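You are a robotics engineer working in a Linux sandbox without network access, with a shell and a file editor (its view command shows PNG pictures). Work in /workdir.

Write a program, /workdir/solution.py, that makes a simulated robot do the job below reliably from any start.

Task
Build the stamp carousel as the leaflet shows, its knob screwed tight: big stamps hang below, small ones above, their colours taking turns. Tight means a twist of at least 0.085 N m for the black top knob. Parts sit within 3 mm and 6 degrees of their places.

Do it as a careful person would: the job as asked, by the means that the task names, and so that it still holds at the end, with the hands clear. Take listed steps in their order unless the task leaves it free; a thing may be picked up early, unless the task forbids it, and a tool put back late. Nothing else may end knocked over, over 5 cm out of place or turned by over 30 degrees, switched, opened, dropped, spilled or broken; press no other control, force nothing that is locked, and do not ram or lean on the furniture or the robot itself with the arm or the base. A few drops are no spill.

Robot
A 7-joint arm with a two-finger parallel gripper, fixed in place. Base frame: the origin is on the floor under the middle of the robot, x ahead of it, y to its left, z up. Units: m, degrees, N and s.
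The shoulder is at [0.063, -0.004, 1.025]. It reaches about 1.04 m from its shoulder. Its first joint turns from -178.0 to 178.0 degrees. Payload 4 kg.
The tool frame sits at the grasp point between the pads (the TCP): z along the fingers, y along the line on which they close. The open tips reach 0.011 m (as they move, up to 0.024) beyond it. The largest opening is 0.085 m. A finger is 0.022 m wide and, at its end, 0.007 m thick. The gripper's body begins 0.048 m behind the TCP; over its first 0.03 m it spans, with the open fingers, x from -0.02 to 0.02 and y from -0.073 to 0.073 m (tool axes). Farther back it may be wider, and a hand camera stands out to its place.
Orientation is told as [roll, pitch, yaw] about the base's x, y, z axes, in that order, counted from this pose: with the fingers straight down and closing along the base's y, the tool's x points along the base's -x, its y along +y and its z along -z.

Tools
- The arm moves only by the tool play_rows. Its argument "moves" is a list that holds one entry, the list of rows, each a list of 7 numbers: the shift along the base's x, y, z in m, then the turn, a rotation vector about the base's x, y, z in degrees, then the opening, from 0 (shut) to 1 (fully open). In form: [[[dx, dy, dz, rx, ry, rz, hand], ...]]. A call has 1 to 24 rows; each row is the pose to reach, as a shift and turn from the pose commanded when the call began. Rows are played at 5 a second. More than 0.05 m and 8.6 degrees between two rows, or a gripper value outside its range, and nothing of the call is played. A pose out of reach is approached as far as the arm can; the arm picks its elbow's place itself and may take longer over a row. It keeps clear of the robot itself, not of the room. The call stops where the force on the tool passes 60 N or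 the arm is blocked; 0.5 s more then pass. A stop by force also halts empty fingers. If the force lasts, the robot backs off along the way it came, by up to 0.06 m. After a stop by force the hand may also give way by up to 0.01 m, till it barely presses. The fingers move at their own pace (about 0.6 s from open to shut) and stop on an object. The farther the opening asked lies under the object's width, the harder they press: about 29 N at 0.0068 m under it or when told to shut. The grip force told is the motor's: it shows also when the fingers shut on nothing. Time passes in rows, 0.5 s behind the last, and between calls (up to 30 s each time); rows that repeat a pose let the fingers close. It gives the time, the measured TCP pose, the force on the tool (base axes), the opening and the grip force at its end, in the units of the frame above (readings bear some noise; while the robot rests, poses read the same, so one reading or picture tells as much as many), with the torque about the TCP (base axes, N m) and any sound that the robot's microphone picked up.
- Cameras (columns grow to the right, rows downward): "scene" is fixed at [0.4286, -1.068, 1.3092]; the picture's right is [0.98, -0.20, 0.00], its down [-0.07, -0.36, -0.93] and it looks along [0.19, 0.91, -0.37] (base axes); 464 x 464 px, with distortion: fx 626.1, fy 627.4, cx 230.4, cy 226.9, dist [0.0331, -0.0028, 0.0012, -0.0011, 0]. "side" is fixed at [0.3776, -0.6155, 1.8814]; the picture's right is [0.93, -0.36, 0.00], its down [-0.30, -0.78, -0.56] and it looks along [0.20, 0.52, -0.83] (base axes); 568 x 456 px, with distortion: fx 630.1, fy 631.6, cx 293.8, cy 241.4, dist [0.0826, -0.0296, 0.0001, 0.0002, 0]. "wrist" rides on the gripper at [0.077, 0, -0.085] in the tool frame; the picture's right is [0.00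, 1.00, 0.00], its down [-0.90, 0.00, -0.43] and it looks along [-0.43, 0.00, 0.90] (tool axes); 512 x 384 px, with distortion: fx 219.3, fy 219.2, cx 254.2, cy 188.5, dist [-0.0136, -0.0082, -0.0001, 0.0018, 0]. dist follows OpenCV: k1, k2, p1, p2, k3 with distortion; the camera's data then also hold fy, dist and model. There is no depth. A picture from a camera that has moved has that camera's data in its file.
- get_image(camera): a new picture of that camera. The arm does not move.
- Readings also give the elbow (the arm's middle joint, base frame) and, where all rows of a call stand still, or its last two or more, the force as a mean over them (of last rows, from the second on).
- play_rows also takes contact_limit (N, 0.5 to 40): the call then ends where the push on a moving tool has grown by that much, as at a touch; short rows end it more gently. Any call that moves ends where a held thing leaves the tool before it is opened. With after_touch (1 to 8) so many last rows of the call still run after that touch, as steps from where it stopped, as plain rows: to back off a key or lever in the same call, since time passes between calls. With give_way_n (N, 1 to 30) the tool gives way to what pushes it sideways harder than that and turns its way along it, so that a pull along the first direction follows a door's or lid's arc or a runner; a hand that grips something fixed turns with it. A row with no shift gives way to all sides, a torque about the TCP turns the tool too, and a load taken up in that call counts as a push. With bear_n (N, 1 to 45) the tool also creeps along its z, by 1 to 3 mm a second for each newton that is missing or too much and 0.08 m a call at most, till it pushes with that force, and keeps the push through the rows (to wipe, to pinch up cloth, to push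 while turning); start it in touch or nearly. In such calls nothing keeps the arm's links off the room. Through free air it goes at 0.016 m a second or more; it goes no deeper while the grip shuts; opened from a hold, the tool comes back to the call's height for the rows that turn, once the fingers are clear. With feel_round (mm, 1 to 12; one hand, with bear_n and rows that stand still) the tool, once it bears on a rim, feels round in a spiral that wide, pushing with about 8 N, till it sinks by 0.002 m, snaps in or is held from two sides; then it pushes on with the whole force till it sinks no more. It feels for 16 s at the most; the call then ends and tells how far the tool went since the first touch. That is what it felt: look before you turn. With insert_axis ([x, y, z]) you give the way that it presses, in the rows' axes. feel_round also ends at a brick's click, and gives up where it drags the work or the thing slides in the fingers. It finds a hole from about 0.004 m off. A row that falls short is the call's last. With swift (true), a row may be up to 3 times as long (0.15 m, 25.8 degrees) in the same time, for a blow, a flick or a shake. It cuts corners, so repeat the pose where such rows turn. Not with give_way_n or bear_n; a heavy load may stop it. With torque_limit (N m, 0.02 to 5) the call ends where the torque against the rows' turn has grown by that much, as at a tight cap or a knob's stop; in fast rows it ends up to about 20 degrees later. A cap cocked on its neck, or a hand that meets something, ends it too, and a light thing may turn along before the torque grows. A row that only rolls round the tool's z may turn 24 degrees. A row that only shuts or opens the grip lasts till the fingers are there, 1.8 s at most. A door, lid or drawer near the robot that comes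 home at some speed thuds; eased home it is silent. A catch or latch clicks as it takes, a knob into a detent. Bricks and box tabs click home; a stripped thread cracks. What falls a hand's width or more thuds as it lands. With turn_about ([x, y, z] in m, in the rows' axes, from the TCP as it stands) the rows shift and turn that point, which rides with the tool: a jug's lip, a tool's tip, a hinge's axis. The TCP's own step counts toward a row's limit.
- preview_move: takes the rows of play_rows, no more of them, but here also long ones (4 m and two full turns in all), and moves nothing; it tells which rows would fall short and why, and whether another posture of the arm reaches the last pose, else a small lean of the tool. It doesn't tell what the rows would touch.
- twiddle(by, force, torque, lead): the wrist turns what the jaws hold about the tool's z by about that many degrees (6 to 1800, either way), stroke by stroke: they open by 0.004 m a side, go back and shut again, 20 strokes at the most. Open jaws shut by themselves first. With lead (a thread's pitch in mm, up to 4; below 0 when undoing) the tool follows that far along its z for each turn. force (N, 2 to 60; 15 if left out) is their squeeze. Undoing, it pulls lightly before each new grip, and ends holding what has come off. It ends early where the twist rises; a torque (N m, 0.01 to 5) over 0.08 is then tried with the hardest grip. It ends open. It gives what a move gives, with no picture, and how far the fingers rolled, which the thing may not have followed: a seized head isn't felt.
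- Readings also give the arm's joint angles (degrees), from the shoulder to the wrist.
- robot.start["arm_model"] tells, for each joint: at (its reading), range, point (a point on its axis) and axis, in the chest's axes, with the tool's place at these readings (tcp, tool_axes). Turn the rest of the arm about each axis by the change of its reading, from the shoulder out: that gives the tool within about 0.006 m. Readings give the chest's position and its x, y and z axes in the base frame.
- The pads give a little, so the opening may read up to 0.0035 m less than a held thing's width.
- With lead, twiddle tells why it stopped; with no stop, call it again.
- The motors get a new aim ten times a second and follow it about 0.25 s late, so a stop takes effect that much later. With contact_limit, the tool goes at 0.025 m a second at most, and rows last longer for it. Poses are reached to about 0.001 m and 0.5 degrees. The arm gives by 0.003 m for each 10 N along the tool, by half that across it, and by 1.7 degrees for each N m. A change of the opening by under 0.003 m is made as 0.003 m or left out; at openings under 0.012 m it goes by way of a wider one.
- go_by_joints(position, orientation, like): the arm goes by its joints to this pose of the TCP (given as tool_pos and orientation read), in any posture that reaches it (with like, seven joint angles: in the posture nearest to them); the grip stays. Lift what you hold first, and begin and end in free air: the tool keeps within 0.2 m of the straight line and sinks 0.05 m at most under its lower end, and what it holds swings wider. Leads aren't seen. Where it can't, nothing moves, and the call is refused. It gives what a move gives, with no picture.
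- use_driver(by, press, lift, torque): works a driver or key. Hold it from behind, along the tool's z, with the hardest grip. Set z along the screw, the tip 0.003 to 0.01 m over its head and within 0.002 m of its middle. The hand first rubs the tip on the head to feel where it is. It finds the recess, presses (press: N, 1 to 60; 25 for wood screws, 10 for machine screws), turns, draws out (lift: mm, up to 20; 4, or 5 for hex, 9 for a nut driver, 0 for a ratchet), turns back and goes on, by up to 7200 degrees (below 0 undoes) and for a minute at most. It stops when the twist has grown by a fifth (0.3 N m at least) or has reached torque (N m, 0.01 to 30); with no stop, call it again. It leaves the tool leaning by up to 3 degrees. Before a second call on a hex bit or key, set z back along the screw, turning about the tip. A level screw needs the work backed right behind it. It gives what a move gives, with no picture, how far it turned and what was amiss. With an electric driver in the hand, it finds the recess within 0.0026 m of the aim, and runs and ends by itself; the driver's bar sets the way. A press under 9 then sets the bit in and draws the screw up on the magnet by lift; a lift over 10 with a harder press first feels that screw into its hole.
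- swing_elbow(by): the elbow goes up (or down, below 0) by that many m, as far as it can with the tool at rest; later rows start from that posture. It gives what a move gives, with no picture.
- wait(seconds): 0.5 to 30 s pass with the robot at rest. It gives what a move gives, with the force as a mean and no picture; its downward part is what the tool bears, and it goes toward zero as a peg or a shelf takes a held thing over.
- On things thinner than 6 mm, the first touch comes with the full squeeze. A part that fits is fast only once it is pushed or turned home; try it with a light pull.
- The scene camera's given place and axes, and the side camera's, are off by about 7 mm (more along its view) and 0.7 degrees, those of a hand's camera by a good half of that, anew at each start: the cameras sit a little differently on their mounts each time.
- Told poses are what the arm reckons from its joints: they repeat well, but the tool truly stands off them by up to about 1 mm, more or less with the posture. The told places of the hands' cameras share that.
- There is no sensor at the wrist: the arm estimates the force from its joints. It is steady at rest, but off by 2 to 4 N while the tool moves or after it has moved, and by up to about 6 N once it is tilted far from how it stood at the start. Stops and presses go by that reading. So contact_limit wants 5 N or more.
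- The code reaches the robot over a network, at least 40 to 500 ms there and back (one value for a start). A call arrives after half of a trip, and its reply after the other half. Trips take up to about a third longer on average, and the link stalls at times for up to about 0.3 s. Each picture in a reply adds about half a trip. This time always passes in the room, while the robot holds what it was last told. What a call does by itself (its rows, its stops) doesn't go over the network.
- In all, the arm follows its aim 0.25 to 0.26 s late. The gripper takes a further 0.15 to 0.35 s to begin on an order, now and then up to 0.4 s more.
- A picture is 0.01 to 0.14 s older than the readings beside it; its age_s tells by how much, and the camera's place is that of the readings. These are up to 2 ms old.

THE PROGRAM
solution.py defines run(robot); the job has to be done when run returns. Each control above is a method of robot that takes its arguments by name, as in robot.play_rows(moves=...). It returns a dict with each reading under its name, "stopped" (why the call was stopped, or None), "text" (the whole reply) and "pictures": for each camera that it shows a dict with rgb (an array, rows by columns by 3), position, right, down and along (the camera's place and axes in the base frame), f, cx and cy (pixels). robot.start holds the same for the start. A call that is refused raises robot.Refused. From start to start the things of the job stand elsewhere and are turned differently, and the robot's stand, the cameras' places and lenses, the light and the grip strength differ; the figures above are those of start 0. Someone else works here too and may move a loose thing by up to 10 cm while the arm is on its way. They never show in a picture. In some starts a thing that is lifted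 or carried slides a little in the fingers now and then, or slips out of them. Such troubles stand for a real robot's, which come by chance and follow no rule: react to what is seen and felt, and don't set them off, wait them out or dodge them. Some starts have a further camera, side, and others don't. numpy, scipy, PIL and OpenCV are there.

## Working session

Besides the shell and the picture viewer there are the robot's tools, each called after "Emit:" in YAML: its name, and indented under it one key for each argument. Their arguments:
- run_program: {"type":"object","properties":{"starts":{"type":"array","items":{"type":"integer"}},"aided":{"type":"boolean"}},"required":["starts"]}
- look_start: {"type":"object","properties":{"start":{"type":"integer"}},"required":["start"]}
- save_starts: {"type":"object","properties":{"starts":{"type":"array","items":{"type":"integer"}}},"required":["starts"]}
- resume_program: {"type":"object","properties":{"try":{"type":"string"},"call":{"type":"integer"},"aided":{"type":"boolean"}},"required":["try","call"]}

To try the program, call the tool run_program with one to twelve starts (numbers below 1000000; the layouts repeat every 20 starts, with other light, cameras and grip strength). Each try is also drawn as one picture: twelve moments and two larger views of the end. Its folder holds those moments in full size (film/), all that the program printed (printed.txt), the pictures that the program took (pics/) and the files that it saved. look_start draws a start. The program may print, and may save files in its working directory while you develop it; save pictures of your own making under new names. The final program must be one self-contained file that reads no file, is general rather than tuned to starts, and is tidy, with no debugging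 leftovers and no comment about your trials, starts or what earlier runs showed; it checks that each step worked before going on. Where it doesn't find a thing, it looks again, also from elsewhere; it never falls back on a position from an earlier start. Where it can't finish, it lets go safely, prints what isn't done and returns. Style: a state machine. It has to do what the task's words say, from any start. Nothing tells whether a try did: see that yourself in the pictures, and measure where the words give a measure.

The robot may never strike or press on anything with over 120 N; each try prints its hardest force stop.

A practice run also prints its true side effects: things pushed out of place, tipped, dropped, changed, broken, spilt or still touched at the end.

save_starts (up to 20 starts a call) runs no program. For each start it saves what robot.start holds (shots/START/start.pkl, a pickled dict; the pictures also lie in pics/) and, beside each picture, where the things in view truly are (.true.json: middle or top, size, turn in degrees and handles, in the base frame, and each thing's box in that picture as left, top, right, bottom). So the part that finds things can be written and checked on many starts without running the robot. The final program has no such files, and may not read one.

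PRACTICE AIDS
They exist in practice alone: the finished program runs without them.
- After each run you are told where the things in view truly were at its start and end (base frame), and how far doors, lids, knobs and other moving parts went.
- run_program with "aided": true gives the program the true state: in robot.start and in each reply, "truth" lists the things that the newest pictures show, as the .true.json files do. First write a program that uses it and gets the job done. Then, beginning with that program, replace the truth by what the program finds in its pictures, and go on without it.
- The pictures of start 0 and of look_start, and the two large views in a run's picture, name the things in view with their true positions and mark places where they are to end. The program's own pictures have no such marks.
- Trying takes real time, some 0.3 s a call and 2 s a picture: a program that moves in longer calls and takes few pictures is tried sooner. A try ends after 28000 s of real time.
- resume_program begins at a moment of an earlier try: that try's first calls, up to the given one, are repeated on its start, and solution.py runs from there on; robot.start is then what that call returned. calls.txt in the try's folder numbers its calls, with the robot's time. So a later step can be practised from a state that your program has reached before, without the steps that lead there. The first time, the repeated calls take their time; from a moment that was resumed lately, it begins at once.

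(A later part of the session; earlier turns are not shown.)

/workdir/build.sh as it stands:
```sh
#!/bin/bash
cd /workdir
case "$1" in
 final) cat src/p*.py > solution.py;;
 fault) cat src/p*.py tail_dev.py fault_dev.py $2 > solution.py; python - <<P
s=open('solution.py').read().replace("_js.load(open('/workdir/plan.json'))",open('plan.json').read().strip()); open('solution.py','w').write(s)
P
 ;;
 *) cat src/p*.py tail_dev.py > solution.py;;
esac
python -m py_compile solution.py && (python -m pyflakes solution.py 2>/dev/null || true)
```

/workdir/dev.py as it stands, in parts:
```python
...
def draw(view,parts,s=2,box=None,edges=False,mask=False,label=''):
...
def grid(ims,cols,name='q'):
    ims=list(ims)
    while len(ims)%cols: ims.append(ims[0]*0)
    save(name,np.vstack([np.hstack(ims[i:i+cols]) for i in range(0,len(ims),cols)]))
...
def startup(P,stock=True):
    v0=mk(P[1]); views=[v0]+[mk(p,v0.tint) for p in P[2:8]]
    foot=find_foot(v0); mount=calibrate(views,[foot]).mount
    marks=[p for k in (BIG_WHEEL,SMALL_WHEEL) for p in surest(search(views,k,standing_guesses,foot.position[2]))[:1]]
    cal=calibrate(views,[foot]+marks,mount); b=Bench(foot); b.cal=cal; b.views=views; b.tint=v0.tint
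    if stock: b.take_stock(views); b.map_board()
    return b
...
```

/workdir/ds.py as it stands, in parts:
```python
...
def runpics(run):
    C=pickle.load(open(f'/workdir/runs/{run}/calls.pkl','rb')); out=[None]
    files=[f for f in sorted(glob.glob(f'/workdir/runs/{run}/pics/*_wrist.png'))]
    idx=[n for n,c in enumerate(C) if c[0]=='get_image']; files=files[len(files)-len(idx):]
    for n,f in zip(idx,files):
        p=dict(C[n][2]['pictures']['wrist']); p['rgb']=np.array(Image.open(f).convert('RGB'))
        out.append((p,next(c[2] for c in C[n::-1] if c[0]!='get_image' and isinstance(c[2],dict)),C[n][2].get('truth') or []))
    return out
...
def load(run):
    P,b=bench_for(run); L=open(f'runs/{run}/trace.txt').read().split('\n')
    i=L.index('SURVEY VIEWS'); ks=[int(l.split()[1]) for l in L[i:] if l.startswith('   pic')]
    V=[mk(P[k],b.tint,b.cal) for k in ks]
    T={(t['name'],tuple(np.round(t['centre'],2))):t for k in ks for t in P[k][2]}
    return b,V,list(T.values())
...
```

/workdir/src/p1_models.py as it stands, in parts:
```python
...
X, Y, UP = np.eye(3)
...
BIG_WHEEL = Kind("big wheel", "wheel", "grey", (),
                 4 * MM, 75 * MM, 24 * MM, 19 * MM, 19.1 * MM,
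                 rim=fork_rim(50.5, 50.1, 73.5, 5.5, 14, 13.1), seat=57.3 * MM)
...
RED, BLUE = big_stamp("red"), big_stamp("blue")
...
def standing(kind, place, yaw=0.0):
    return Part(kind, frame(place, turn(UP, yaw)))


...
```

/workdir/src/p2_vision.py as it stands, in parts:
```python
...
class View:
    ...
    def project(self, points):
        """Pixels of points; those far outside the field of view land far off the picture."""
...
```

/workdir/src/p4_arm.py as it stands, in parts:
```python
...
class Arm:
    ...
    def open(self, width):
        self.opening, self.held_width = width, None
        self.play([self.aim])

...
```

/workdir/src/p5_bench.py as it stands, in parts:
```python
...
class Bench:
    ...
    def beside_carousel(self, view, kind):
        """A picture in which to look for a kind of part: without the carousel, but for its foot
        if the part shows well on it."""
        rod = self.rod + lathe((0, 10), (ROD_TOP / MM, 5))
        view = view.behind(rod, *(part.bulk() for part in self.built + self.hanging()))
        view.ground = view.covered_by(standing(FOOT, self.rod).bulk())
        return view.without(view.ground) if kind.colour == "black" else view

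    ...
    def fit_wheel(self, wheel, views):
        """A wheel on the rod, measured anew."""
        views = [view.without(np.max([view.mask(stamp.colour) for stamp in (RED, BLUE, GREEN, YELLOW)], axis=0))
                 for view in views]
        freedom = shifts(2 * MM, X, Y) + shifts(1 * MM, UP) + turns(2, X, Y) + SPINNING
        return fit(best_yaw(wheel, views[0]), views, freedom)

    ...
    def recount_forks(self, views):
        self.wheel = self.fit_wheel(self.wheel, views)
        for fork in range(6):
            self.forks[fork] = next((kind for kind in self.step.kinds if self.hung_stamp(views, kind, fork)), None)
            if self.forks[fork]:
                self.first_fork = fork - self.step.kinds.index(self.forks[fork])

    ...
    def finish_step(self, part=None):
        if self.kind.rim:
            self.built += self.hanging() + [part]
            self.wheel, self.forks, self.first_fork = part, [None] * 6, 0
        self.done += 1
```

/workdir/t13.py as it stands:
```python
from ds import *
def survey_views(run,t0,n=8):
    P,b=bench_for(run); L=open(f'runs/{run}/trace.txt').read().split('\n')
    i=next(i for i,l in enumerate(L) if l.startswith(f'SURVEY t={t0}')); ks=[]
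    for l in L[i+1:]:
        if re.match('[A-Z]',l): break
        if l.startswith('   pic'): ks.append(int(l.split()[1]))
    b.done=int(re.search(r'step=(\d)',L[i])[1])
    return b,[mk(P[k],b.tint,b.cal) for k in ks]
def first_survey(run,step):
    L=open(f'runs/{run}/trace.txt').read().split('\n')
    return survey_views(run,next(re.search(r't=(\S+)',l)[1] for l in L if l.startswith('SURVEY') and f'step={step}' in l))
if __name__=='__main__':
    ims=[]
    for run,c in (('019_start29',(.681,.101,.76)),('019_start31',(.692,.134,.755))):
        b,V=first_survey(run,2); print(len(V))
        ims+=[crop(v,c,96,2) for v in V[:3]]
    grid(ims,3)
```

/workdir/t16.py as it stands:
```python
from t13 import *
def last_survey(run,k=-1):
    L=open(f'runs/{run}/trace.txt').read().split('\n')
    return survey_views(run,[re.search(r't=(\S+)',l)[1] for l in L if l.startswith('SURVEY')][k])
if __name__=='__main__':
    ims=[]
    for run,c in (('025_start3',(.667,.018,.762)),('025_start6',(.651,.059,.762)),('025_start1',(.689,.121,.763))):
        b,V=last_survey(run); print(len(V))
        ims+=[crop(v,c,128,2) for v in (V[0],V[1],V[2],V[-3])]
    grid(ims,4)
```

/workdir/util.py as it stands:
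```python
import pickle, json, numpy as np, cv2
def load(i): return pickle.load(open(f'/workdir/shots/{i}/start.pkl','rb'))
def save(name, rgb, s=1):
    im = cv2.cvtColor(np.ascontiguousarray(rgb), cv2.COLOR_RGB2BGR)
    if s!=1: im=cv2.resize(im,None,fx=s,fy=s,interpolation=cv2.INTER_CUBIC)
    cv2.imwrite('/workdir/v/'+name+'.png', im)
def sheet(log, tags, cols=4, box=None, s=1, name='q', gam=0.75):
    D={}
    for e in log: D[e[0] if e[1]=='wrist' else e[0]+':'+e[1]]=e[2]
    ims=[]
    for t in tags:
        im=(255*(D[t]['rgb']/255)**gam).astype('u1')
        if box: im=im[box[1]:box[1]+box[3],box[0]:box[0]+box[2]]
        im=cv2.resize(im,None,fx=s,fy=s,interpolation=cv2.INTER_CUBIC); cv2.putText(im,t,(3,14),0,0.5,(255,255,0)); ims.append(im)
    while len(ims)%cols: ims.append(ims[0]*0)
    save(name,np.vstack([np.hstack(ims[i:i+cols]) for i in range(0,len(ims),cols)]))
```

```bash
cd /workdir && for s in 3 6; do echo == $s; grep -nE "^SURVEY|^AFTER" runs/025_start$s/trace.txt | cut -c1-150 | head -24; done; python mkresume.py 025_start3 4 2
```

```text
== 3
20:AFTER t=45.7 step=0 fork=0 the part slipped out of the fingers State.THREAD
23:SURVEY t=48.0 step=0 fork=0
80:AFTER t=138.4 step=2 fork=0 the part slipped out of the fingers State.THREAD
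83:SURVEY t=140.6 step=2 fork=0
141:AFTER t=223.9 step=3 fork=5 the part slipped out of the fingers State.HANG
144:SURVEY t=226.2 step=3 fork=5
214:AFTER t=306.6 step=3 fork=4 the part slipped out of the fingers State.HANG
217:SURVEY t=308.9 step=3 fork=4
297:AFTER t=399.1 step=3 fork=2 no big red stamp is to be seen within reach State.CHOOSE
300:SURVEY t=401.6 step=3 fork=2
332:AFTER t=428.1 step=3 fork=2 no big red stamp is to be seen within reach State.CHOOSE
335:SURVEY t=438.5 step=3 fork=2
367:AFTER t=464.5 step=3 fork=2 no big red stamp is to be seen within reach State.CHOOSE
370:SURVEY t=474.2 step=3 fork=2
402:AFTER t=500.2 step=3 fork=2 no big red stamp is to be seen within reach State.CHOOSE
405:SURVEY t=510.2 step=3 fork=2
437:AFTER t=536.1 step=3 fork=2 no big red stamp is to be seen within reach State.CHOOSE
440:SURVEY t=546.1 step=3 fork=2
472:AFTER t=571.7 step=3 fork=2 no big red stamp is to be seen within reach State.CHOOSE
475:SURVEY t=581.6 step=3 fork=2
507:AFTER t=607.4 step=3 fork=2 no big red stamp is to be seen within reach State.CHOOSE
510:SURVEY t=618.5 step=3 fork=2
542:AFTER t=644.6 step=3 fork=2 no big red stamp is to be seen within reach State.CHOOSE
545:SURVEY t=655.0 step=3 fork=2
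== 6
21:AFTER t=49.4 step=0 fork=0 the part slipped out of the fingers State.THREAD
24:SURVEY t=51.7 step=0 fork=0
68:AFTER t=160.2 step=1 fork=0 a joint has come to its end State.GRASP
73:SURVEY t=177.9 step=1 fork=0
219:AFTER t=371.4 step=3 fork=2 the part slipped out of the fingers State.HANG
222:SURVEY t=373.6 step=3 fork=2
254:AFTER t=400.2 step=3 fork=2 no big red stamp is to be seen within reach State.CHOOSE
257:SURVEY t=411.5 step=3 fork=2
299:AFTER t=467.3 step=3 fork=2 no big red stamp is to be seen within reach State.CHOOSE
302:SURVEY t=469.9 step=3 fork=2
334:AFTER t=497.6 step=3 fork=2 no big red stamp is to be seen within reach State.CHOOSE
337:SURVEY t=509.1 step=3 fork=2
369:AFTER t=534.9 step=3 fork=2 no big red stamp is to be seen within reach State.CHOOSE
372:SURVEY t=546.5 step=3 fork=2
404:AFTER t=572.9 step=3 fork=2 no big red stamp is to be seen within reach State.CHOOSE
407:SURVEY t=584.8 step=3 fork=2
439:AFTER t=610.7 step=3 fork=2 no big red stamp is to be seen within reach State.CHOOSE
442:SURVEY t=621.7 step=3 fork=2
474:AFTER t=647.6 step=3 fork=2 no big red stamp is to be seen within reach State.CHOOSE
477:SURVEY t=659.9 step=3 fork=2
509:AFTER t=683.7 step=3 fork=2 no big red stamp is to be seen within reach State.CHOOSE
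512:SURVEY t=697.1 step=3 fork=2
544:AFTER t=724.3 step=3 fork=2 no big red stamp is to be seen within reach State.CHOOSE
547:SURVEY t=735.8 step=3 fork=2
resume 025_start3 call 254 t 401.6 [[2, 1, None, None, 2, 1]]
['254 401.6 s play_rows\n']
```

Emit:
resume_program:
  try: "025_start3"
  call: 254
  aided: true

```text
start 3: the program ran to its end; ended at 1021 s after 294 calls; force stops 0; side effects: none; picture: runs/026_start3/film.png
truly, at the start (base frame, m): carousel foot middle [0.723, 0.013, 0.841], turned -88.0 degrees; steel sleeve middle [0.571, 0.069, 0.772], turned -88.0 degrees; white washer middle [0.624, 0.072, 0.754], turned -88.0 degrees; big stamp wheel middle [0.733, 0.189, 0.756], turned -88.0 degrees; big red stamp middle [0.621, 0.137, 0.773], turned -88.0 degrees; big blue stamp middle [0.563, 0.135, 0.773], turned -88.0 degrees; big red stamp middle [0.619, 0.199, 0.773], turned -88.0 degrees; big blue stamp middle [0.561, 0.197, 0.773], turned -88.0 degrees; big red stamp middle [0.558, 0.259, 0.773], turned -88.0 degrees; big blue stamp middle [0.616, 0.261, 0.773], turned -88.0 degrees; steel sleeve middle [0.576, -0.054, 0.772], turned -88.0 degrees; white washer middle [0.629, -0.052, 0.754], turned -88.0 degrees; small stamp wheel middle [0.754, -0.151, 0.756], turned -88.0 degrees; small green stamp middle [0.631, -0.118, 0.768], turned -88.0 degrees; small yellow stamp middle [0.573, -0.121, 0.768], turned -88.0 degrees; small green stamp middle [0.634, -0.18, 0.768], turned -88.0 degrees
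truly, at the end (base frame, m): carousel foot middle [0.723, 0.013, 0.841], turned -88.0 degrees; steel sleeve middle [0.724, 0.014, 0.788], turned -119.0 degrees; white washer middle [0.723, 0.013, 0.818], turned -2.0 degrees; big stamp wheel middle [0.723, 0.013, 0.831], turned 151.0 degrees; big red stamp middle [0.772, 0.044, 0.81], turned 90.0 degrees; big blue stamp middle [0.658, 0.134, 0.756], turned -38.0 degrees; big red stamp middle [0.667, 0.018, 0.762], turned -15.0 degrees; big blue stamp middle [0.773, -0.013, 0.808], turned 30.0 degrees; big red stamp middle [0.725, -0.044, 0.809], turned -30.0 degrees; big blue stamp middle [0.673, -0.017, 0.81], turned -89.0 degrees; steel sleeve middle [0.581, -0.052, 0.776], turned -80.0 degrees; white washer middle [0.629, -0.052, 0.754], turned -88.0 degrees; small stamp wheel middle [0.754, -0.151, 0.756], turned -88.0 degrees; small green stamp middle [0.631, -0.118, 0.768], turned -88.0 degrees; small yellow stamp middle [0.573, -0.121, 0.768], turned -88.0 degrees; small green stamp middle [0.634, -0.18, 0.768], turned -88.0 degrees
Setback in CHOOSE: no big red stamp is to be seen within reach
Setback in SURVEY: a joint has come to its end
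Setback in SURVEY: a joint has come to its end
Setback in SURVEY: a joint has come to its end
Setback in SURVEY: a joint has come to its end
Setback in SURVEY: a joint has come to its end
Setback in SURVEY: a joint has come to its end
Setback in SURVEY: a joint has come to its end
Setback in SURVEY: a joint has come to its end
Setback in SURVEY: a joint has come to its end
Setback in SURVEY: a joint has come to its end
Setback in SURVEY: a joint has come to its end
Setback in SURVEY: a joint has come to its end
Setback in SURVEY: a joint has come to its end
Not done: the big stamps, the upper sleeve, the upper washer, the small wheel, the small stamps, the knob
```

```bash
cd /workdir && head -c 7000 runs/026_start3/trace.txt | cut -c1-260; python - <<'E'
import pickle
C=pickle.load(open('runs/026_start3/calls.pkl','rb'))
for i,c in enumerate(C[:70]):
    if isinstance(c[2],dict) and 'joint angles' in c[2]:
        print(i,c[0],c[2]['tool_pos'],c[2]['orientation'],c[2]['joint angles'],'OOR' if 'out of reach' in c[2].get('text','') else '')
E
```

```text
SURVEY t=401.6 step=3 fork=0
   pic 1 call 3
   pic 2 call 5
   pic 3 call 7
     fit fit_wheel big wheel at [0.7225 0.014  0.8185] d [ 0.3 -1.  -0.8] lean [ 1.6 -2.3] yaw -28.9 sup 0.80/470
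     fit hung_stamp big red stamp at [ 0.7737 -0.0139  0.7783] d [ 0.9 -0.1  0.2] lean [0. 0.]  sup 0.08/103
     fit hung_stamp big red stamp at [ 0.7696 -0.0216  0.777 ] d [-11.   -3.5  -0.7] lean [0. 0.]  sup 0.07/101
     fit hung_stamp big blue stamp at [ 0.7735 -0.0135  0.7801] d [0.7 0.3 2.1] lean [0. 0.]  sup 0.77/104
     fit hung_stamp big blue stamp at [ 0.7735 -0.0135  0.7801] d [-7.1  4.6  2.4] lean [0. 0.]  sup 0.77/104
     fit hung_stamp big red stamp at [0.7719 0.0442 0.7814] d [0.2 0.7 1. ] lean [0. 0.]  sup 0.80/103
     fit hung_stamp big red stamp at [0.7719 0.0442 0.7813] d [-7.5 -3.9  1. ] lean [0. 0.]  sup 0.80/103
     fit hung_stamp big red stamp at [0.7253 0.0734 0.7832] d [3.7 2.3 0.4] lean [0. 0.]  sup 0.13/98
     fit hung_stamp big red stamp at [0.7254 0.0785 0.7835] d [ 4.  -1.7  0.3] lean [0. 0.]  sup 0.12/98
     fit hung_stamp big blue stamp at [0.7217 0.0694 0.7825] d [ 0.2 -1.7 -0.3] lean [0. 0.]  sup 0.13/95
     fit hung_stamp big blue stamp at [0.7177 0.0866 0.7829] d [-3.7  6.4 -0.3] lean [0. 0.]  sup 0.18/96
     fit hung_stamp big red stamp at [0.6679 0.0373 0.7825] d [-4.6 -4.2 -0.5] lean [0. 0.]  sup 0.22/88
     fit hung_stamp big red stamp at [0.6678 0.0375 0.7828] d [ 3.2 -8.4 -0.6] lean [0. 0.]  sup 0.22/90
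     fit hung_stamp big blue stamp at [0.6665 0.0391 0.7842] d [-6.  -2.4  1.2] lean [0. 0.]  sup 0.17/90
     fit hung_stamp big blue stamp at [0.6664 0.0392 0.7842] d [ 1.8 -6.7  0.8] lean [0. 0.]  sup 0.20/90
     fit hung_stamp big red stamp at [ 0.6736 -0.0175  0.7807] d [ 0.  -1.8 -0. ] lean [0. 0.]  sup 0.09/89
     fit hung_stamp big red stamp at [ 0.6644 -0.0251  0.7805] d [-1.5 -4.8 -0.2] lean [0. 0.]  sup 0.09/86
     fit hung_stamp big blue stamp at [ 0.6735 -0.0172  0.7822] d [-0.  -1.5  1.5] lean [0. 0.]  sup 0.87/90
     fit hung_stamp big blue stamp at [ 0.6735 -0.0172  0.7822] d [7.7 3.1 1.5] lean [0. 0.]  sup 0.87/90
     fit hung_stamp big red stamp at [ 0.7248 -0.0443  0.7804] d [ 1.1 -1.   2.1] lean [0. 0.]  sup 0.79/96
     fit hung_stamp big red stamp at [ 0.7248 -0.0444  0.7803] d [1.  8.  2.4] lean [0. 0.]  sup 0.78/96
   rod [0.7229 0.0138 0.7446] yaw 2.3 ['blue', 'red', None, None, 'blue', 'red'] big blue LYING -136 [678, 155, 759] 0.96; sleeve [824, 472, 745] 0.92; washer [629, -52, 754] 1.00; small wheel [755, -150, 745] 0.91; small green [634, -180, 745] 1.00; small gre
CHOOSE t=411.9 step=3 fork=0
AFTER t=411.9 step=3 fork=3 no big red stamp is to be seen within reach State.CHOOSE
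RECOVER t=411.9 step=3 fork=3
     settle [0.5929, 0.1838, 0.9846, 0.0, 25.0] err [ 0.4  0.1 -0.5] F [0.8, -0.5, -1.7]
SURVEY t=415.8 step=3 fork=3
   pic 4 call 12
   pic 5 call 14
   pic 6 call 16
     fit fit_wheel big wheel at [0.7224 0.0141 0.8192] d [ 0.5 -0.7  0.6] lean [ 1.8 -2.1] yaw -28.9 sup 0.81/464
     fit hung_stamp big red stamp at [ 0.7745 -0.0224  0.7783] d [ 1.9 -8.7 -0.3] lean [0. 0.]  sup 0.06/103
     fit hung_stamp big red stamp at [ 0.7713 -0.0225  0.7779] d [-9.3 -4.4 -0.2] lean [0. 0.]  sup 0.04/103
     fit hung_stamp big blue stamp at [ 0.7735 -0.0132  0.7805] d [0.8 0.5 2. ] lean [0. 0.]  sup 0.77/104
     fit hung_stamp big blue stamp at [ 0.7735 -0.0133  0.7804] d [-7.   4.8  2.3] lean [0. 0.]  sup 0.77/104
     fit hung_stamp big red stamp at [0.7718 0.0444 0.7817] d [0.2 0.9 1. ] lean [0. 0.]  sup 0.79/103
     fit hung_stamp big red stamp at [0.7718 0.0444 0.7817] d [-7.5 -3.8  1. ] lean [0. 0.]  sup 0.79/103
     fit hung_stamp big red stamp at [0.7251 0.0735 0.7837] d [3.6 2.4 0.4] lean [0. 0.]  sup 0.13/98
     fit hung_stamp big red stamp at [0.7252 0.0831 0.7835] d [ 3.8  3.  -0.2] lean [0. 0.]  sup 0.13/97
     fit hung_stamp big blue stamp at [0.7209 0.0702 0.7832] d [-0.6 -1.  -0.1] lean [0. 0.]  sup 0.10/96
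     fit hung_stamp big blue stamp at [0.7174 0.0869 0.7834] d [-4.   6.7 -0.3] lean [0. 0.]  sup 0.18/96
     fit hung_stamp big red stamp at [0.668  0.0372 0.7832] d [-4.4 -4.4 -0.6] lean [0. 0.]  sup 0.22/89
     fit hung_stamp big red stamp at [0.6679 0.0373 0.7833] d [ 3.3 -8.7 -0.8] lean [0. 0.]  sup 0.21/90
     fit hung_stamp big blue stamp at [0.6669 0.0392 0.7845] d [-5.5 -2.4  0.8] lean [0. 0.]  sup 0.16/90
     fit hung_stamp big blue stamp at [0.6665 0.0394 0.7846] d [ 2.  -6.5  0.5] lean [0. 0.]  sup 0.18/90
     fit hung_stamp big red stamp at [ 0.674  -0.0167  0.7816] d [ 0.5 -1.1  0. ] lean [0. 0.]  sup 0.10/90
     fit hung_stamp big red stamp at [ 0.6633 -0.0301  0.7815] d [-2.4 -9.8 -0.2] lean [0. 0.]  sup 0.14/87
     fit hung_stamp big blue stamp at [ 0.6736 -0.017   0.7825] d [ 0.1 -1.4  0.9] lean [0. 0.]  sup 0.87/90
     fit hung_stamp big blue stamp at [ 0.6736 -0.0171  0.7825] d [7.8 3.2 0.9] lean [0. 0.]  sup 0.87/90
     fit hung_stamp big red stamp at [ 0.7247 -0.0441  0.7807] d [ 1.1 -0.8  1.8] lean [0. 0.]  sup 0.77/96
     fit hung_stamp big red stamp at [ 0.7247 -0.0441  0.7807] d [1.  8.2 2. ] lean [0. 0.]  sup 0.77/96
   pic 7 call 18
   pic 8 call 20
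   pic 9 call 23
   pic 10 call 26
AFTER t=446.9 step=3 fork=3 a joint has come to its end State.SURVEY
UNWIND t=446.9 step=3 fork=3
   call 28 swing_elbow {'by': 0.3} [0.6286, 0.3352, 0.9851] F [1.3, 0.0, -0.2] w 0.0853  {}
     settle [0.6284, 0.3349, 0.9844, -2.736, 25.5369] err [-0.  -0.  -0.2] F [1.3, 0.0, -0.4]
   call 32 go_by_joints {} [0.55, 0.02, 1.0497] F [1.3, 0.1, 0.4] w 0.0853  {}
SURVEY t=463.6 step=3 fork=3
   pic 11 call 34
   pic 12 call 36
   pic 13 call 38
     fit fit_wheel big wheel at [0.7224 0.0142 0.819 ] d [ 0.6 -0.6 -0.2] lean [ 1.7 -2.2] yaw -28.9 sup 0.82/473
     fit hung_stamp big red stamp at [ 0.7673 -0.0217  0.778 ] d [-5.4 -8.1 -0.4] lean [0. 0.]  sup 0.05/101
     fit hung_stamp big red stamp at [ 0.7807 -0.0181  0.778 ] d [ 0.2 -0.1 -0.1] lean [0. 0.]  sup 0.06/103
     fit hung_stamp big blue stamp at [ 0.7735 -0.0132  0.7803] d [0.8 0.4 1.9] lean [0. 0.]  sup 0.77/104
     fit hung_stamp big blue stamp at [ 0.7736 -0.0132  0.7803] d [-7.   4.7  2.2] lean [0. 0.]  sup 0.77/104
     fit hung_stamp big red stamp at [0.7719 0.0445 0.7815] d [0.3 0.8 0.9] lean [0. 0.]  sup 0.79/103
     fit hung_stamp big red stamp at [0.7719 0.0445 0.7815] d [-7.4 -3.9  0.9] lean [0. 0.]  sup 0.79/103
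     fit hung_stamp big red stamp at [0.7256 0.0749 0.7828] d [ 4.2  3.6 -0.4] lean [0. 0.]  sup 0.09/97
     fit hung_stamp big red stamp at [0.7252 0.083  0.7835] d [ 3.9  2.7 -0.1] lean [0. 0.]  sup 0.10/96
     fit hung_stamp big blue stamp at [0.7215 0.0697 0.7829] d [ 0.  -1.6 -0.3] lean [0. 0.]  sup 0.13/95
     fit hung_stamp big blue stamp at [0.7175 0.0867 0.7832] d [-3.8  6.4 -0.4]
0 start [0.6607, -0.0177, 0.8826] [-0.1, 20.2, 179.7] [-14.7, 37.7, -20.1, 91.6, 21.8, 33.7, -15.7] 
1 play_rows [0.661, -0.0181, 1.0235] [-0.1, 20.2, 179.8] [-17.9, 29.7, -26.1, 77.9, 16.6, 55.5, -10.2] 
2 play_rows [0.5832, 0.0133, 1.0243] [0.1, 25.0, -179.8] [-19.3, 16.7, -27.3, 98.6, 14.7, 42.2, -13.9] 
4 play_rows [0.5932, -0.1459, 0.985] [0.1, 25.0, -179.7] [-40.4, 24.2, -28.8, 96.7, 7.6, 37.7, 11.4] 
6 play_rows [0.5938, 0.1837, 0.9846] [0.1, 25.0, -179.8] [12.1, 24.4, -17.6, 94.2, 27.3, 42.7, -43.7] 
8 play_rows [0.5938, 0.1836, 0.9847] [0.1, 25.0, -179.8] [12.1, 24.4, -17.6, 94.2, 27.3, 42.7, -43.6] 
9 play_rows [0.5938, 0.1836, 0.9847] [0.1, 25.0, -179.8] [12.1, 24.4, -17.6, 94.2, 27.3, 42.7, -43.6] 
10 play_rows [0.5935, 0.1837, 1.0249] [0.1, 25.0, -179.8] [11.1, 22.2, -19.0, 89.7, 24.5, 49.0, -40.1] 
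11 play_rows [0.5831, 0.0137, 1.0252] [0.1, 25.0, -179.8] [-14.1, 15.8, -20.5, 98.8, 11.1, 41.9, -10.9] 
13 play_rows [0.593, -0.1456, 0.9847] [0.1, 25.0, -179.8] [-36.1, 23.1, -22.5, 97.0, 2.5, 37.4, 15.7] 
15 play_rows [0.5933, 0.1837, 0.9843] [0.1, 25.0, -179.8] [15.8, 23.8, -12.2, 94.5, 23.8, 41.8, -40.9] 
17 play_rows [0.6233, 0.1835, 0.8849] [0.2, 40.2, 120.2] [46.5, 50.7, 17.6, 73.8, 29.7, 64.0, -109.5] 
19 play_rows [0.6034, 0.0141, 0.8748] [-0.1, 55.1, 179.8] [52.0, 70.4, 83.1, 137.9, 40.6, -73.9, -77.9] 
21 play_rows [0.6032, 0.0138, 0.8849] [-0.1, 55.1, 179.8] [52.4, 68.5, 84.2, 137.7, 42.5, -72.8, -77.9] 
22 play_rows [0.6237, -0.1559, 0.8855] [0.0, 40.1, -120.0] [-5.3, 62.0, 64.3, 79.0, 95.0, -101.5, -45.9] 
24 play_rows [0.623, -0.1558, 0.9851] [0.1, 40.0, -120.0] [-7.6, 50.9, 59.6, 72.7, 104.1, -102.2, -56.0] 
25 play_rows [0.6229, 0.3439, 0.9845] [-0.1, 25.2, 179.9] [71.1, 73.2, 110.9, 72.6, 98.0, -89.3, -173.7] 
27 play_rows [0.6285, 0.3354, 0.9849] [0.3, 25.6, 177.4] [69.1, 77.0, 117.4, 72.1, 93.1, -94.1, -175.7] OOR
28 swing_elbow [0.6286, 0.3352, 0.9851] [0.2, 25.6, 177.4] [69.4, 76.2, 115.9, 72.1, 94.5, -92.9, -175.7] OOR
29 play_rows [0.6286, 0.3352, 0.9848] [0.2, 25.6, 177.4] [69.4, 76.2, 115.9, 72.1, 94.5, -92.9, -175.7] 
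30 play_rows [0.6286, 0.3352, 0.9849] [0.2, 25.6, 177.4] [69.4, 76.2, 115.9, 72.1, 94.5, -92.9, -175.7] 
31 play_rows [0.6277, 0.3328, 1.0162] [-0.3, 26.0, 177.7] [68.1, 74.5, 119.2, 69.9, 93.5, -96.4, -175.6] OOR
32 go_by_joints [0.55, 0.02, 1.0497] [0.0, 25.0, 179.8] [-0.9, 9.1, -4.6, 101.4, 3.1, 44.6, -5.4] 
33 play_rows [0.5839, 0.0135, 1.0255] [0.0, 25.0, 179.8] [-1.4, 14.7, -4.0, 99.0, 3.0, 41.5, -4.3] 
35 play_rows [0.5933, -0.1465, 0.9853] [0.0, 25.0, 179.8] [-23.8, 21.5, -5.1, 97.4, -10.1, 38.0, 26.0] 
37 play_rows [0.5934, 0.1835, 0.9854] [0.0, 25.0, 179.8] [27.5, 22.9, 4.5, 94.9, 12.6, 40.0, -32.0] 
39 play_rows [0.6237, 0.1838, 0.8851] [0.0, 39.9, 120.1] [52.9, 52.4, 30.9, 74.3, 18.3, 60.7, -101.8] 
41 play_rows [0.6029, 0.0138, 0.8749] [0.0, 55.0, -180.0] [48.9, 60.4, 72.7, 137.8, 36.9, -65.7, -66.0] 
43 play_rows [0.6033, 0.0134, 0.8851] [-0.1, 55.0, 180.0] [49.5, 58.3, 73.7, 137.6, 38.7, -64.1, -66.1] 
44 play_rows [0.6238, -0.1562, 0.8852] [0.0, 40.2, -120.0] [-5.5, 61.9, 63.9, 79.0, 95.1, -101.3, -46.0] 
46 play_rows [0.6232, -0.1565, 0.986] [0.1, 40.1, -120.1] [-7.8, 50.9, 59.3, 72.4, 104.2, -102.2, -56.2] 
47 play_rows [0.6229, 0.3435, 0.9847] [0.3, 25.1, -179.8] [71.1, 73.2, 110.8, 72.4, 98.3, -89.3, -173.7] 
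49 play_rows [0.628, 0.3357, 0.9845] [0.1, 25.7, 177.6] [69.6, 76.0, 115.5, 72.4, 94.6, -92.5, -175.3] OOR
50 swing_elbow [0.628, 0.3357, 0.9846] [0.1, 25.7, 177.6] [69.6, 76.0, 115.5, 72.4, 94.6, -92.5, -175.3] OOR
51 play_rows [0.628, 0.3357, 0.9846] [0.1, 25.7, 177.6] [69.6, 76.0, 115.5, 72.4, 94.6, -92.5, -175.3] 
52 play_rows [0.628, 0.3357, 0.9845] [0.1, 25.7, 177.6] [69.6, 76.0, 115.5, 72.4, 94.6, -92.5, -175.3] 
53 play_rows [0.6264, 0.3372, 0.9939] [0.1, 25.7, 178.2] [69.6, 75.0, 115.7, 71.7, 95.1, -93.0, -175.1] OOR
54 go_by_joints [0.5501, 0.0204, 1.0497] [0.2, 25.2, 179.9] [0.8, 8.9, -2.9, 101.7, 3.2, 44.3, -5.5] 
55 play_rows [0.5837, 0.0136, 1.0254] [0.0, 24.9, 179.9] [-0.2, 14.6, -2.5, 99.0, 2.4, 41.5, -3.7] 
57 play_rows [0.5934, -0.1466, 0.9855] [0.0, 24.9, 179.9] [-24.3, 21.5, -5.7, 97.2, -9.7, 38.1, 25.7] 
59 play_rows [0.5937, 0.1834, 0.9847] [0.0, 24.9, 179.9] [27.1, 23.0, 3.9, 94.8, 13.0, 40.0, -32.3] 
61 play_rows [0.623, 0.1837, 0.8852] [0.1, 40.1, 120.1] [53.4, 52.7, 31.8, 74.2, 17.5, 60.9, -101.4] 
63 play_rows [0.6035, 0.0133, 0.8751] [-0.1, 55.2, 179.8] [48.9, 60.3, 72.4, 137.9, 36.4, -65.7, -65.8] 
65 play_rows [0.6035, 0.0136, 0.8857] [-0.2, 55.2, 179.8] [49.4, 58.2, 73.4, 137.6, 38.2, -64.1, -65.8] 
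66 play_rows [0.6239, -0.1561, 0.8852] [0.2, 40.0, -119.7] [-5.3, 61.9, 64.2, 78.9, 95.1, -101.4, -45.8] 
68 play_rows [0.6226, -0.1567, 0.9855] [0.3, 39.9, -119.8] [-7.7, 50.9, 59.4, 72.5, 104.3, -102.2, -55.9] 
69 play_rows [0.6231, 0.3439, 0.9846] [0.1, 25.2, -179.8] [71.1, 73.1, 110.7, 72.5, 98.2, -89.2, -173.6] 
```

View /workdir/runs/026_start3/film.png

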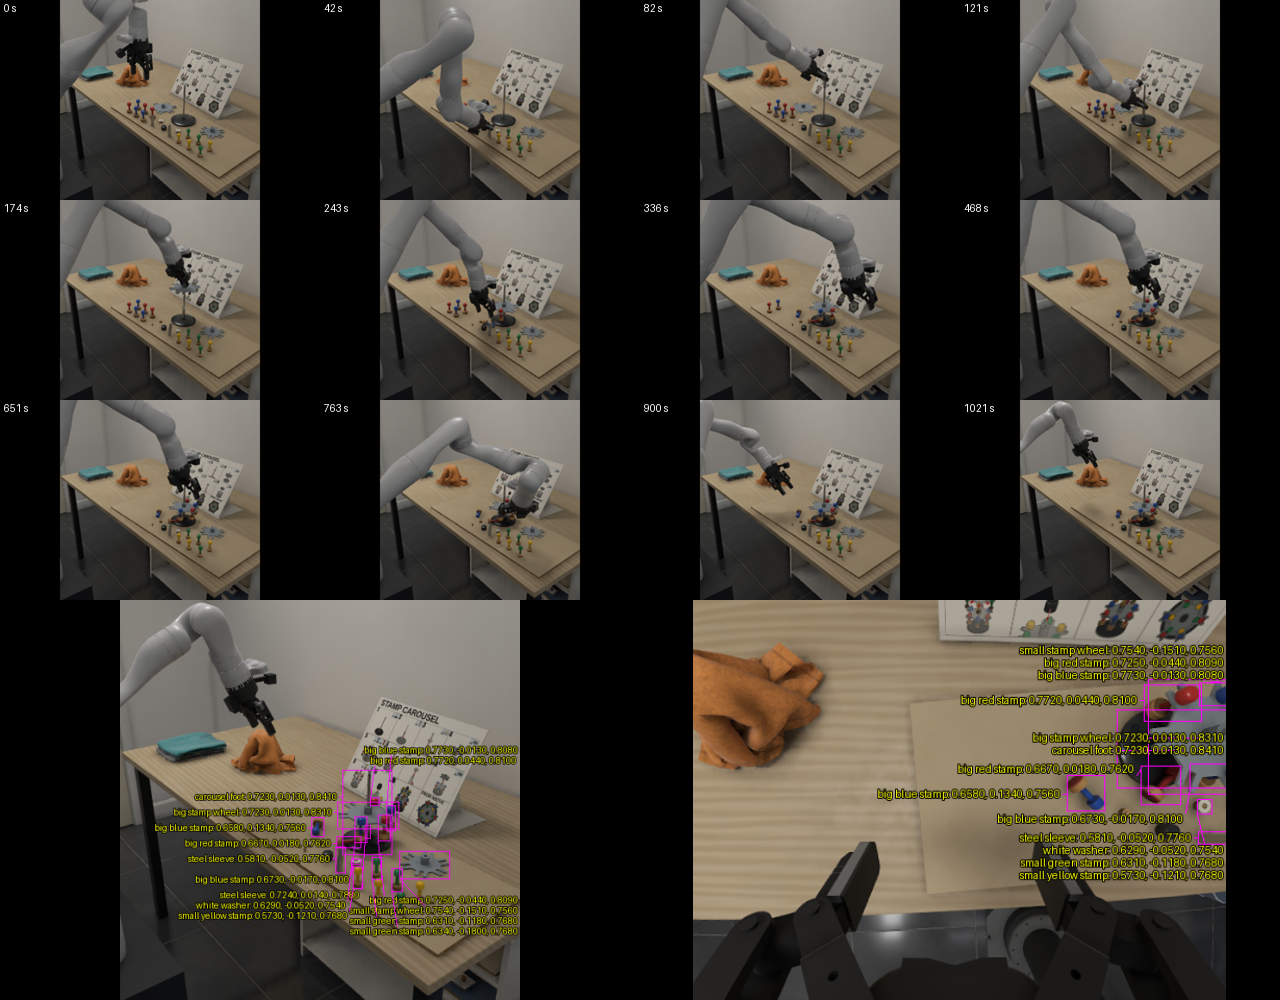

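```bash
cd /workdir; ls runs/026_start3/pics | head -30; cat t16.py t18.py; sed -n 1,80p dev.py
```

```text
297_wrist.json
297_wrist.png
299_wrist.json
299_wrist.png
301_wrist.json
301_wrist.png
307_wrist.json
307_wrist.png
309_wrist.json
309_wrist.png
311_wrist.json
311_wrist.png
313_wrist.json
313_wrist.png
315_wrist.json
315_wrist.png
318_wrist.json
318_wrist.png
322_wrist.json
322_wrist.png
330_wrist.json
330_wrist.png
333_wrist.json
333_wrist.png
335_wrist.json
335_wrist.png
337_wrist.json
337_wrist.png
339_wrist.json
339_wrist.png
from t13 import *
def last_survey(run,k=-1):
    L=open(f'runs/{run}/trace.txt').read().split('\n')
    return survey_views(run,[re.search(r't=(\S+)',l)[1] for l in L if l.startswith('SURVEY')][k])
if __name__=='__main__':
    ims=[]
    for run,c in (('025_start3',(.667,.018,.762)),('025_start6',(.651,.059,.762)),('025_start1',(.689,.121,.763))):
        b,V=last_survey(run); print(len(V))
        ims+=[crop(v,c,128,2) for v in (V[0],V[1],V[2],V[-3])]
    grid(ims,4)
from t16 import *
def stock(run,k,kinds=None):
    b,V=last_survey(run,k); b0=startup(runpics(run)); b.pegs,b.places=b0.pegs,b0.places
    if b.done>2:
        w=b.fit_wheel(standing(BIG_WHEEL,b.rod+UP*.075),V[:3]); d=b.done; b.done=2; b.finish_step(w); b.recount_forks(V[:3]); b.done=d
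    t=time.time(); b.take_stock(V); print(run,'stock %.1fs'%(time.time()-t),len(b.loose),sum(b.still_due().values()))
    arm=mkarm(runpics(run)[1][1],b.cal)
    for p in b.loose:
        if p.lies or b.is_in_way(p) or p.support<.8:
            g=plan_grasp(arm,b,p); print('  ',p.kind.name,(p.point(p.kind.height/2)*1000).round(),np.round(p.axis,2),'sup %.2f'%p.support,g and (round(g.merit*1000,1),g.hold.use.name,np.round(g.hold[1:5],3).tolist(),((g.entry-g.aim)[:3]*1000).round(),((g.way_out-g.aim)[:3]*1000).round()))
    return b,V
if __name__=='__main__':
    for i in (3,6,1,7): stock(f'025_start{i}',-1)
import pickle, glob, numpy as np, cv2, time
from util import save
np.set_printoptions(precision=2,suppress=True,linewidth=200)
exec(''.join(open(f).read() for f in sorted(glob.glob('/workdir/src/p*.py'))))
def oldlog(run):
    return {t:(p,r,tr) for t,c,p,r,tr in pickle.load(open(f'/workdir/runs/{run}/log.pkl','rb')) if c=='wrist'}
class _R: pass
_R.start=pickle.load(open('/workdir/runs/012_start0/calls.pkl','rb'))[0][2]
def mkarm(reading,cal=Calibration()):
    a=Arm(_R); a.reading=dict(_R.start,**reading); a.calibration=cal; return a
def mk(e,tint=None,cal=Calibration()): return View(e[0],mkarm(e[1],cal),tint)
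def draw(view,parts,s=2,box=None,edges=False,mask=False,label=''):
    im=(np.clip(view.rgb*np.array([.58,.52,.44]),0,1)**0.8*255).astype('u1')
    if box is not None and len(box)==1:
        c=view.project(parts[0].point(parts[0].kind.mark)); h=box[0]; box=(int(np.clip(c[0]-h,0,512-2*h)),int(np.clip(c[1]-h,0,384-2*h)),2*h,2*h)
    x0,y0,w,h=box or (0,0,512,384)
    im=cv2.resize(im[y0:y0+h,x0:x0+w],None,fx=s,fy=s,interpolation=cv2.INTER_CUBIC)
    T=lambda u:tuple(np.clip((u-(x0,y0)+.5)*s-.5,-1e4,1e4).round().astype(int).tolist())
    if mask:
        for c in cv2.findContours(view.hidden,cv2.RETR_LIST,cv2.CHAIN_APPROX_NONE)[0]:
            for u in c[:,0]: cv2.circle(im,T(u),0,(0,255,255))
    for p in parts:
        for col,P,U,N in outlines(view,p):
            for u in U: cv2.circle(im,T(u),0 if s<3 else 1,(255,0,255) if col!='red' else (0,255,255),-1)
    if label: cv2.putText(im,label,(3,14),0,0.45,(255,255,0))
    return im
def grid(ims,cols,name='q'):
    ims=list(ims)
    while len(ims)%cols: ims.append(ims[0]*0)
    save(name,np.vstack([np.hstack(ims[i:i+cols]) for i in range(0,len(ims),cols)]))
KN={'carousel foot':FOOT,'steel sleeve':SLEEVE,'white washer':WASHER,'big stamp wheel':BIG_WHEEL,'small stamp wheel':SMALL_WHEEL,'big red stamp':RED,'big blue stamp':BLUE,'small green stamp':GREEN,'small yellow stamp':YELLOW}
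def true_parts(tr):
    return [Part(KN[t['name']],frame([*t['centre'][:2],.744+(PEG if 'washer' in t['name'] else 0)],turn(UP,t['yaw']))) for t in tr if t['name'] in KN]
m=np.load('/workdir/m0.npy'); M0=frame(m[:3],Rotation.from_rotvec(m[3:]).as_matrix())
import json
from PIL import Image
def runpics(run):
    """(picture, reading) for each get_image of a run made with the dev build"""
    C=pickle.load(open(f'/workdir/runs/{run}/calls.pkl','rb')); out=[None]
    files=[f for f in sorted(glob.glob(f'/workdir/runs/{run}/pics/*_wrist.png'))]
    idx=[n for n,c in enumerate(C) if c[0]=='get_image']; files=files[len(files)-len(idx):]
    for n,f in zip(idx,files):
        p=dict(C[n][2]['pictures']['wrist']); p['rgb']=np.array(Image.open(f).convert('RGB'))
        out.append((p,next(c[2] for c in C[n::-1] if c[0]!='get_image' and isinstance(c[2],dict))))
    return out
def startup(P,stock=True):
    v0=mk(P[1]); views=[v0]+[mk(p,v0.tint) for p in P[2:8]]
    foot=find_foot(v0); mount=calibrate(views,[foot]).mount
    marks=[p for k in (BIG_WHEEL,SMALL_WHEEL) for p in surest(search(views,k,standing_guesses,foot.position[2]))[:1]]
    cal=calibrate(views,[foot]+marks,mount); b=Bench(foot); b.cal=cal; b.views=views; b.tint=v0.tint
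    if stock: b.take_stock(views); b.map_board()
    return b
def mvec(m): return np.r_[m[:3,3]*1000,Rotation.from_matrix(m[:3,:3]).as_rotvec(degrees=True)]
```

```bash
cd /workdir && cat t13.py; cat > t19.py <<'E'
from t16 import *
def resumed(run,orig,k):
    """bench of the original run's k-th survey, and the views of the resumed run"""
    b,V0=last_survey(orig,k); b0=startup(runpics(orig)); b.pegs,b.places=b0.pegs,b0.places
    V=[mk(p,b.tint,b.cal) for p in runpics(run)[1:]]
    if b.done>2:
        w=b.fit_wheel(standing(BIG_WHEEL,b.rod+UP*.075),V[:3]); d=b.done; b.done=2; b.finish_step(w); b.recount_forks(V[:3]); b.done=d
    return b,V
if __name__=='__main__':
    b,V=resumed('026_start3','025_start3',4)
    c=(.667,.018,.762)
    ims=[]
    for v in V[3:9]:
        w=b.beside_carousel(v,RED); u=v.project(np.array(c)); box=(int(np.clip(u[0]-64,0,384)),int(np.clip(u[1]-64,0,256)),128,128)
        ims.append(draw(w,[],3,box,mask=True))
    grid(ims,3)
E
python t19.py
```

```text
from ds import *
def survey_views(run,t0,n=8):
    P,b=bench_for(run); L=open(f'runs/{run}/trace.txt').read().split('\n')
    i=next(i for i,l in enumerate(L) if l.startswith(f'SURVEY t={t0}')); ks=[]
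    for l in L[i+1:]:
        if re.match('[A-Z]',l): break
        if l.startswith('   pic'): ks.append(int(l.split()[1]))
    b.done=int(re.search(r'step=(\d)',L[i])[1])
    return b,[mk(P[k],b.tint,b.cal) for k in ks]
def first_survey(run,step):
    L=open(f'runs/{run}/trace.txt').read().split('\n')
    return survey_views(run,next(re.search(r't=(\S+)',l)[1] for l in L if l.startswith('SURVEY') and f'step={step}' in l))
if __name__=='__main__':
    ims=[]
    for run,c in (('019_start29',(.681,.101,.76)),('019_start31',(.692,.134,.755))):
        b,V=first_survey(run,2); print(len(V))
        ims+=[crop(v,c,96,2) for v in V[:3]]
    grid(ims,3)
```

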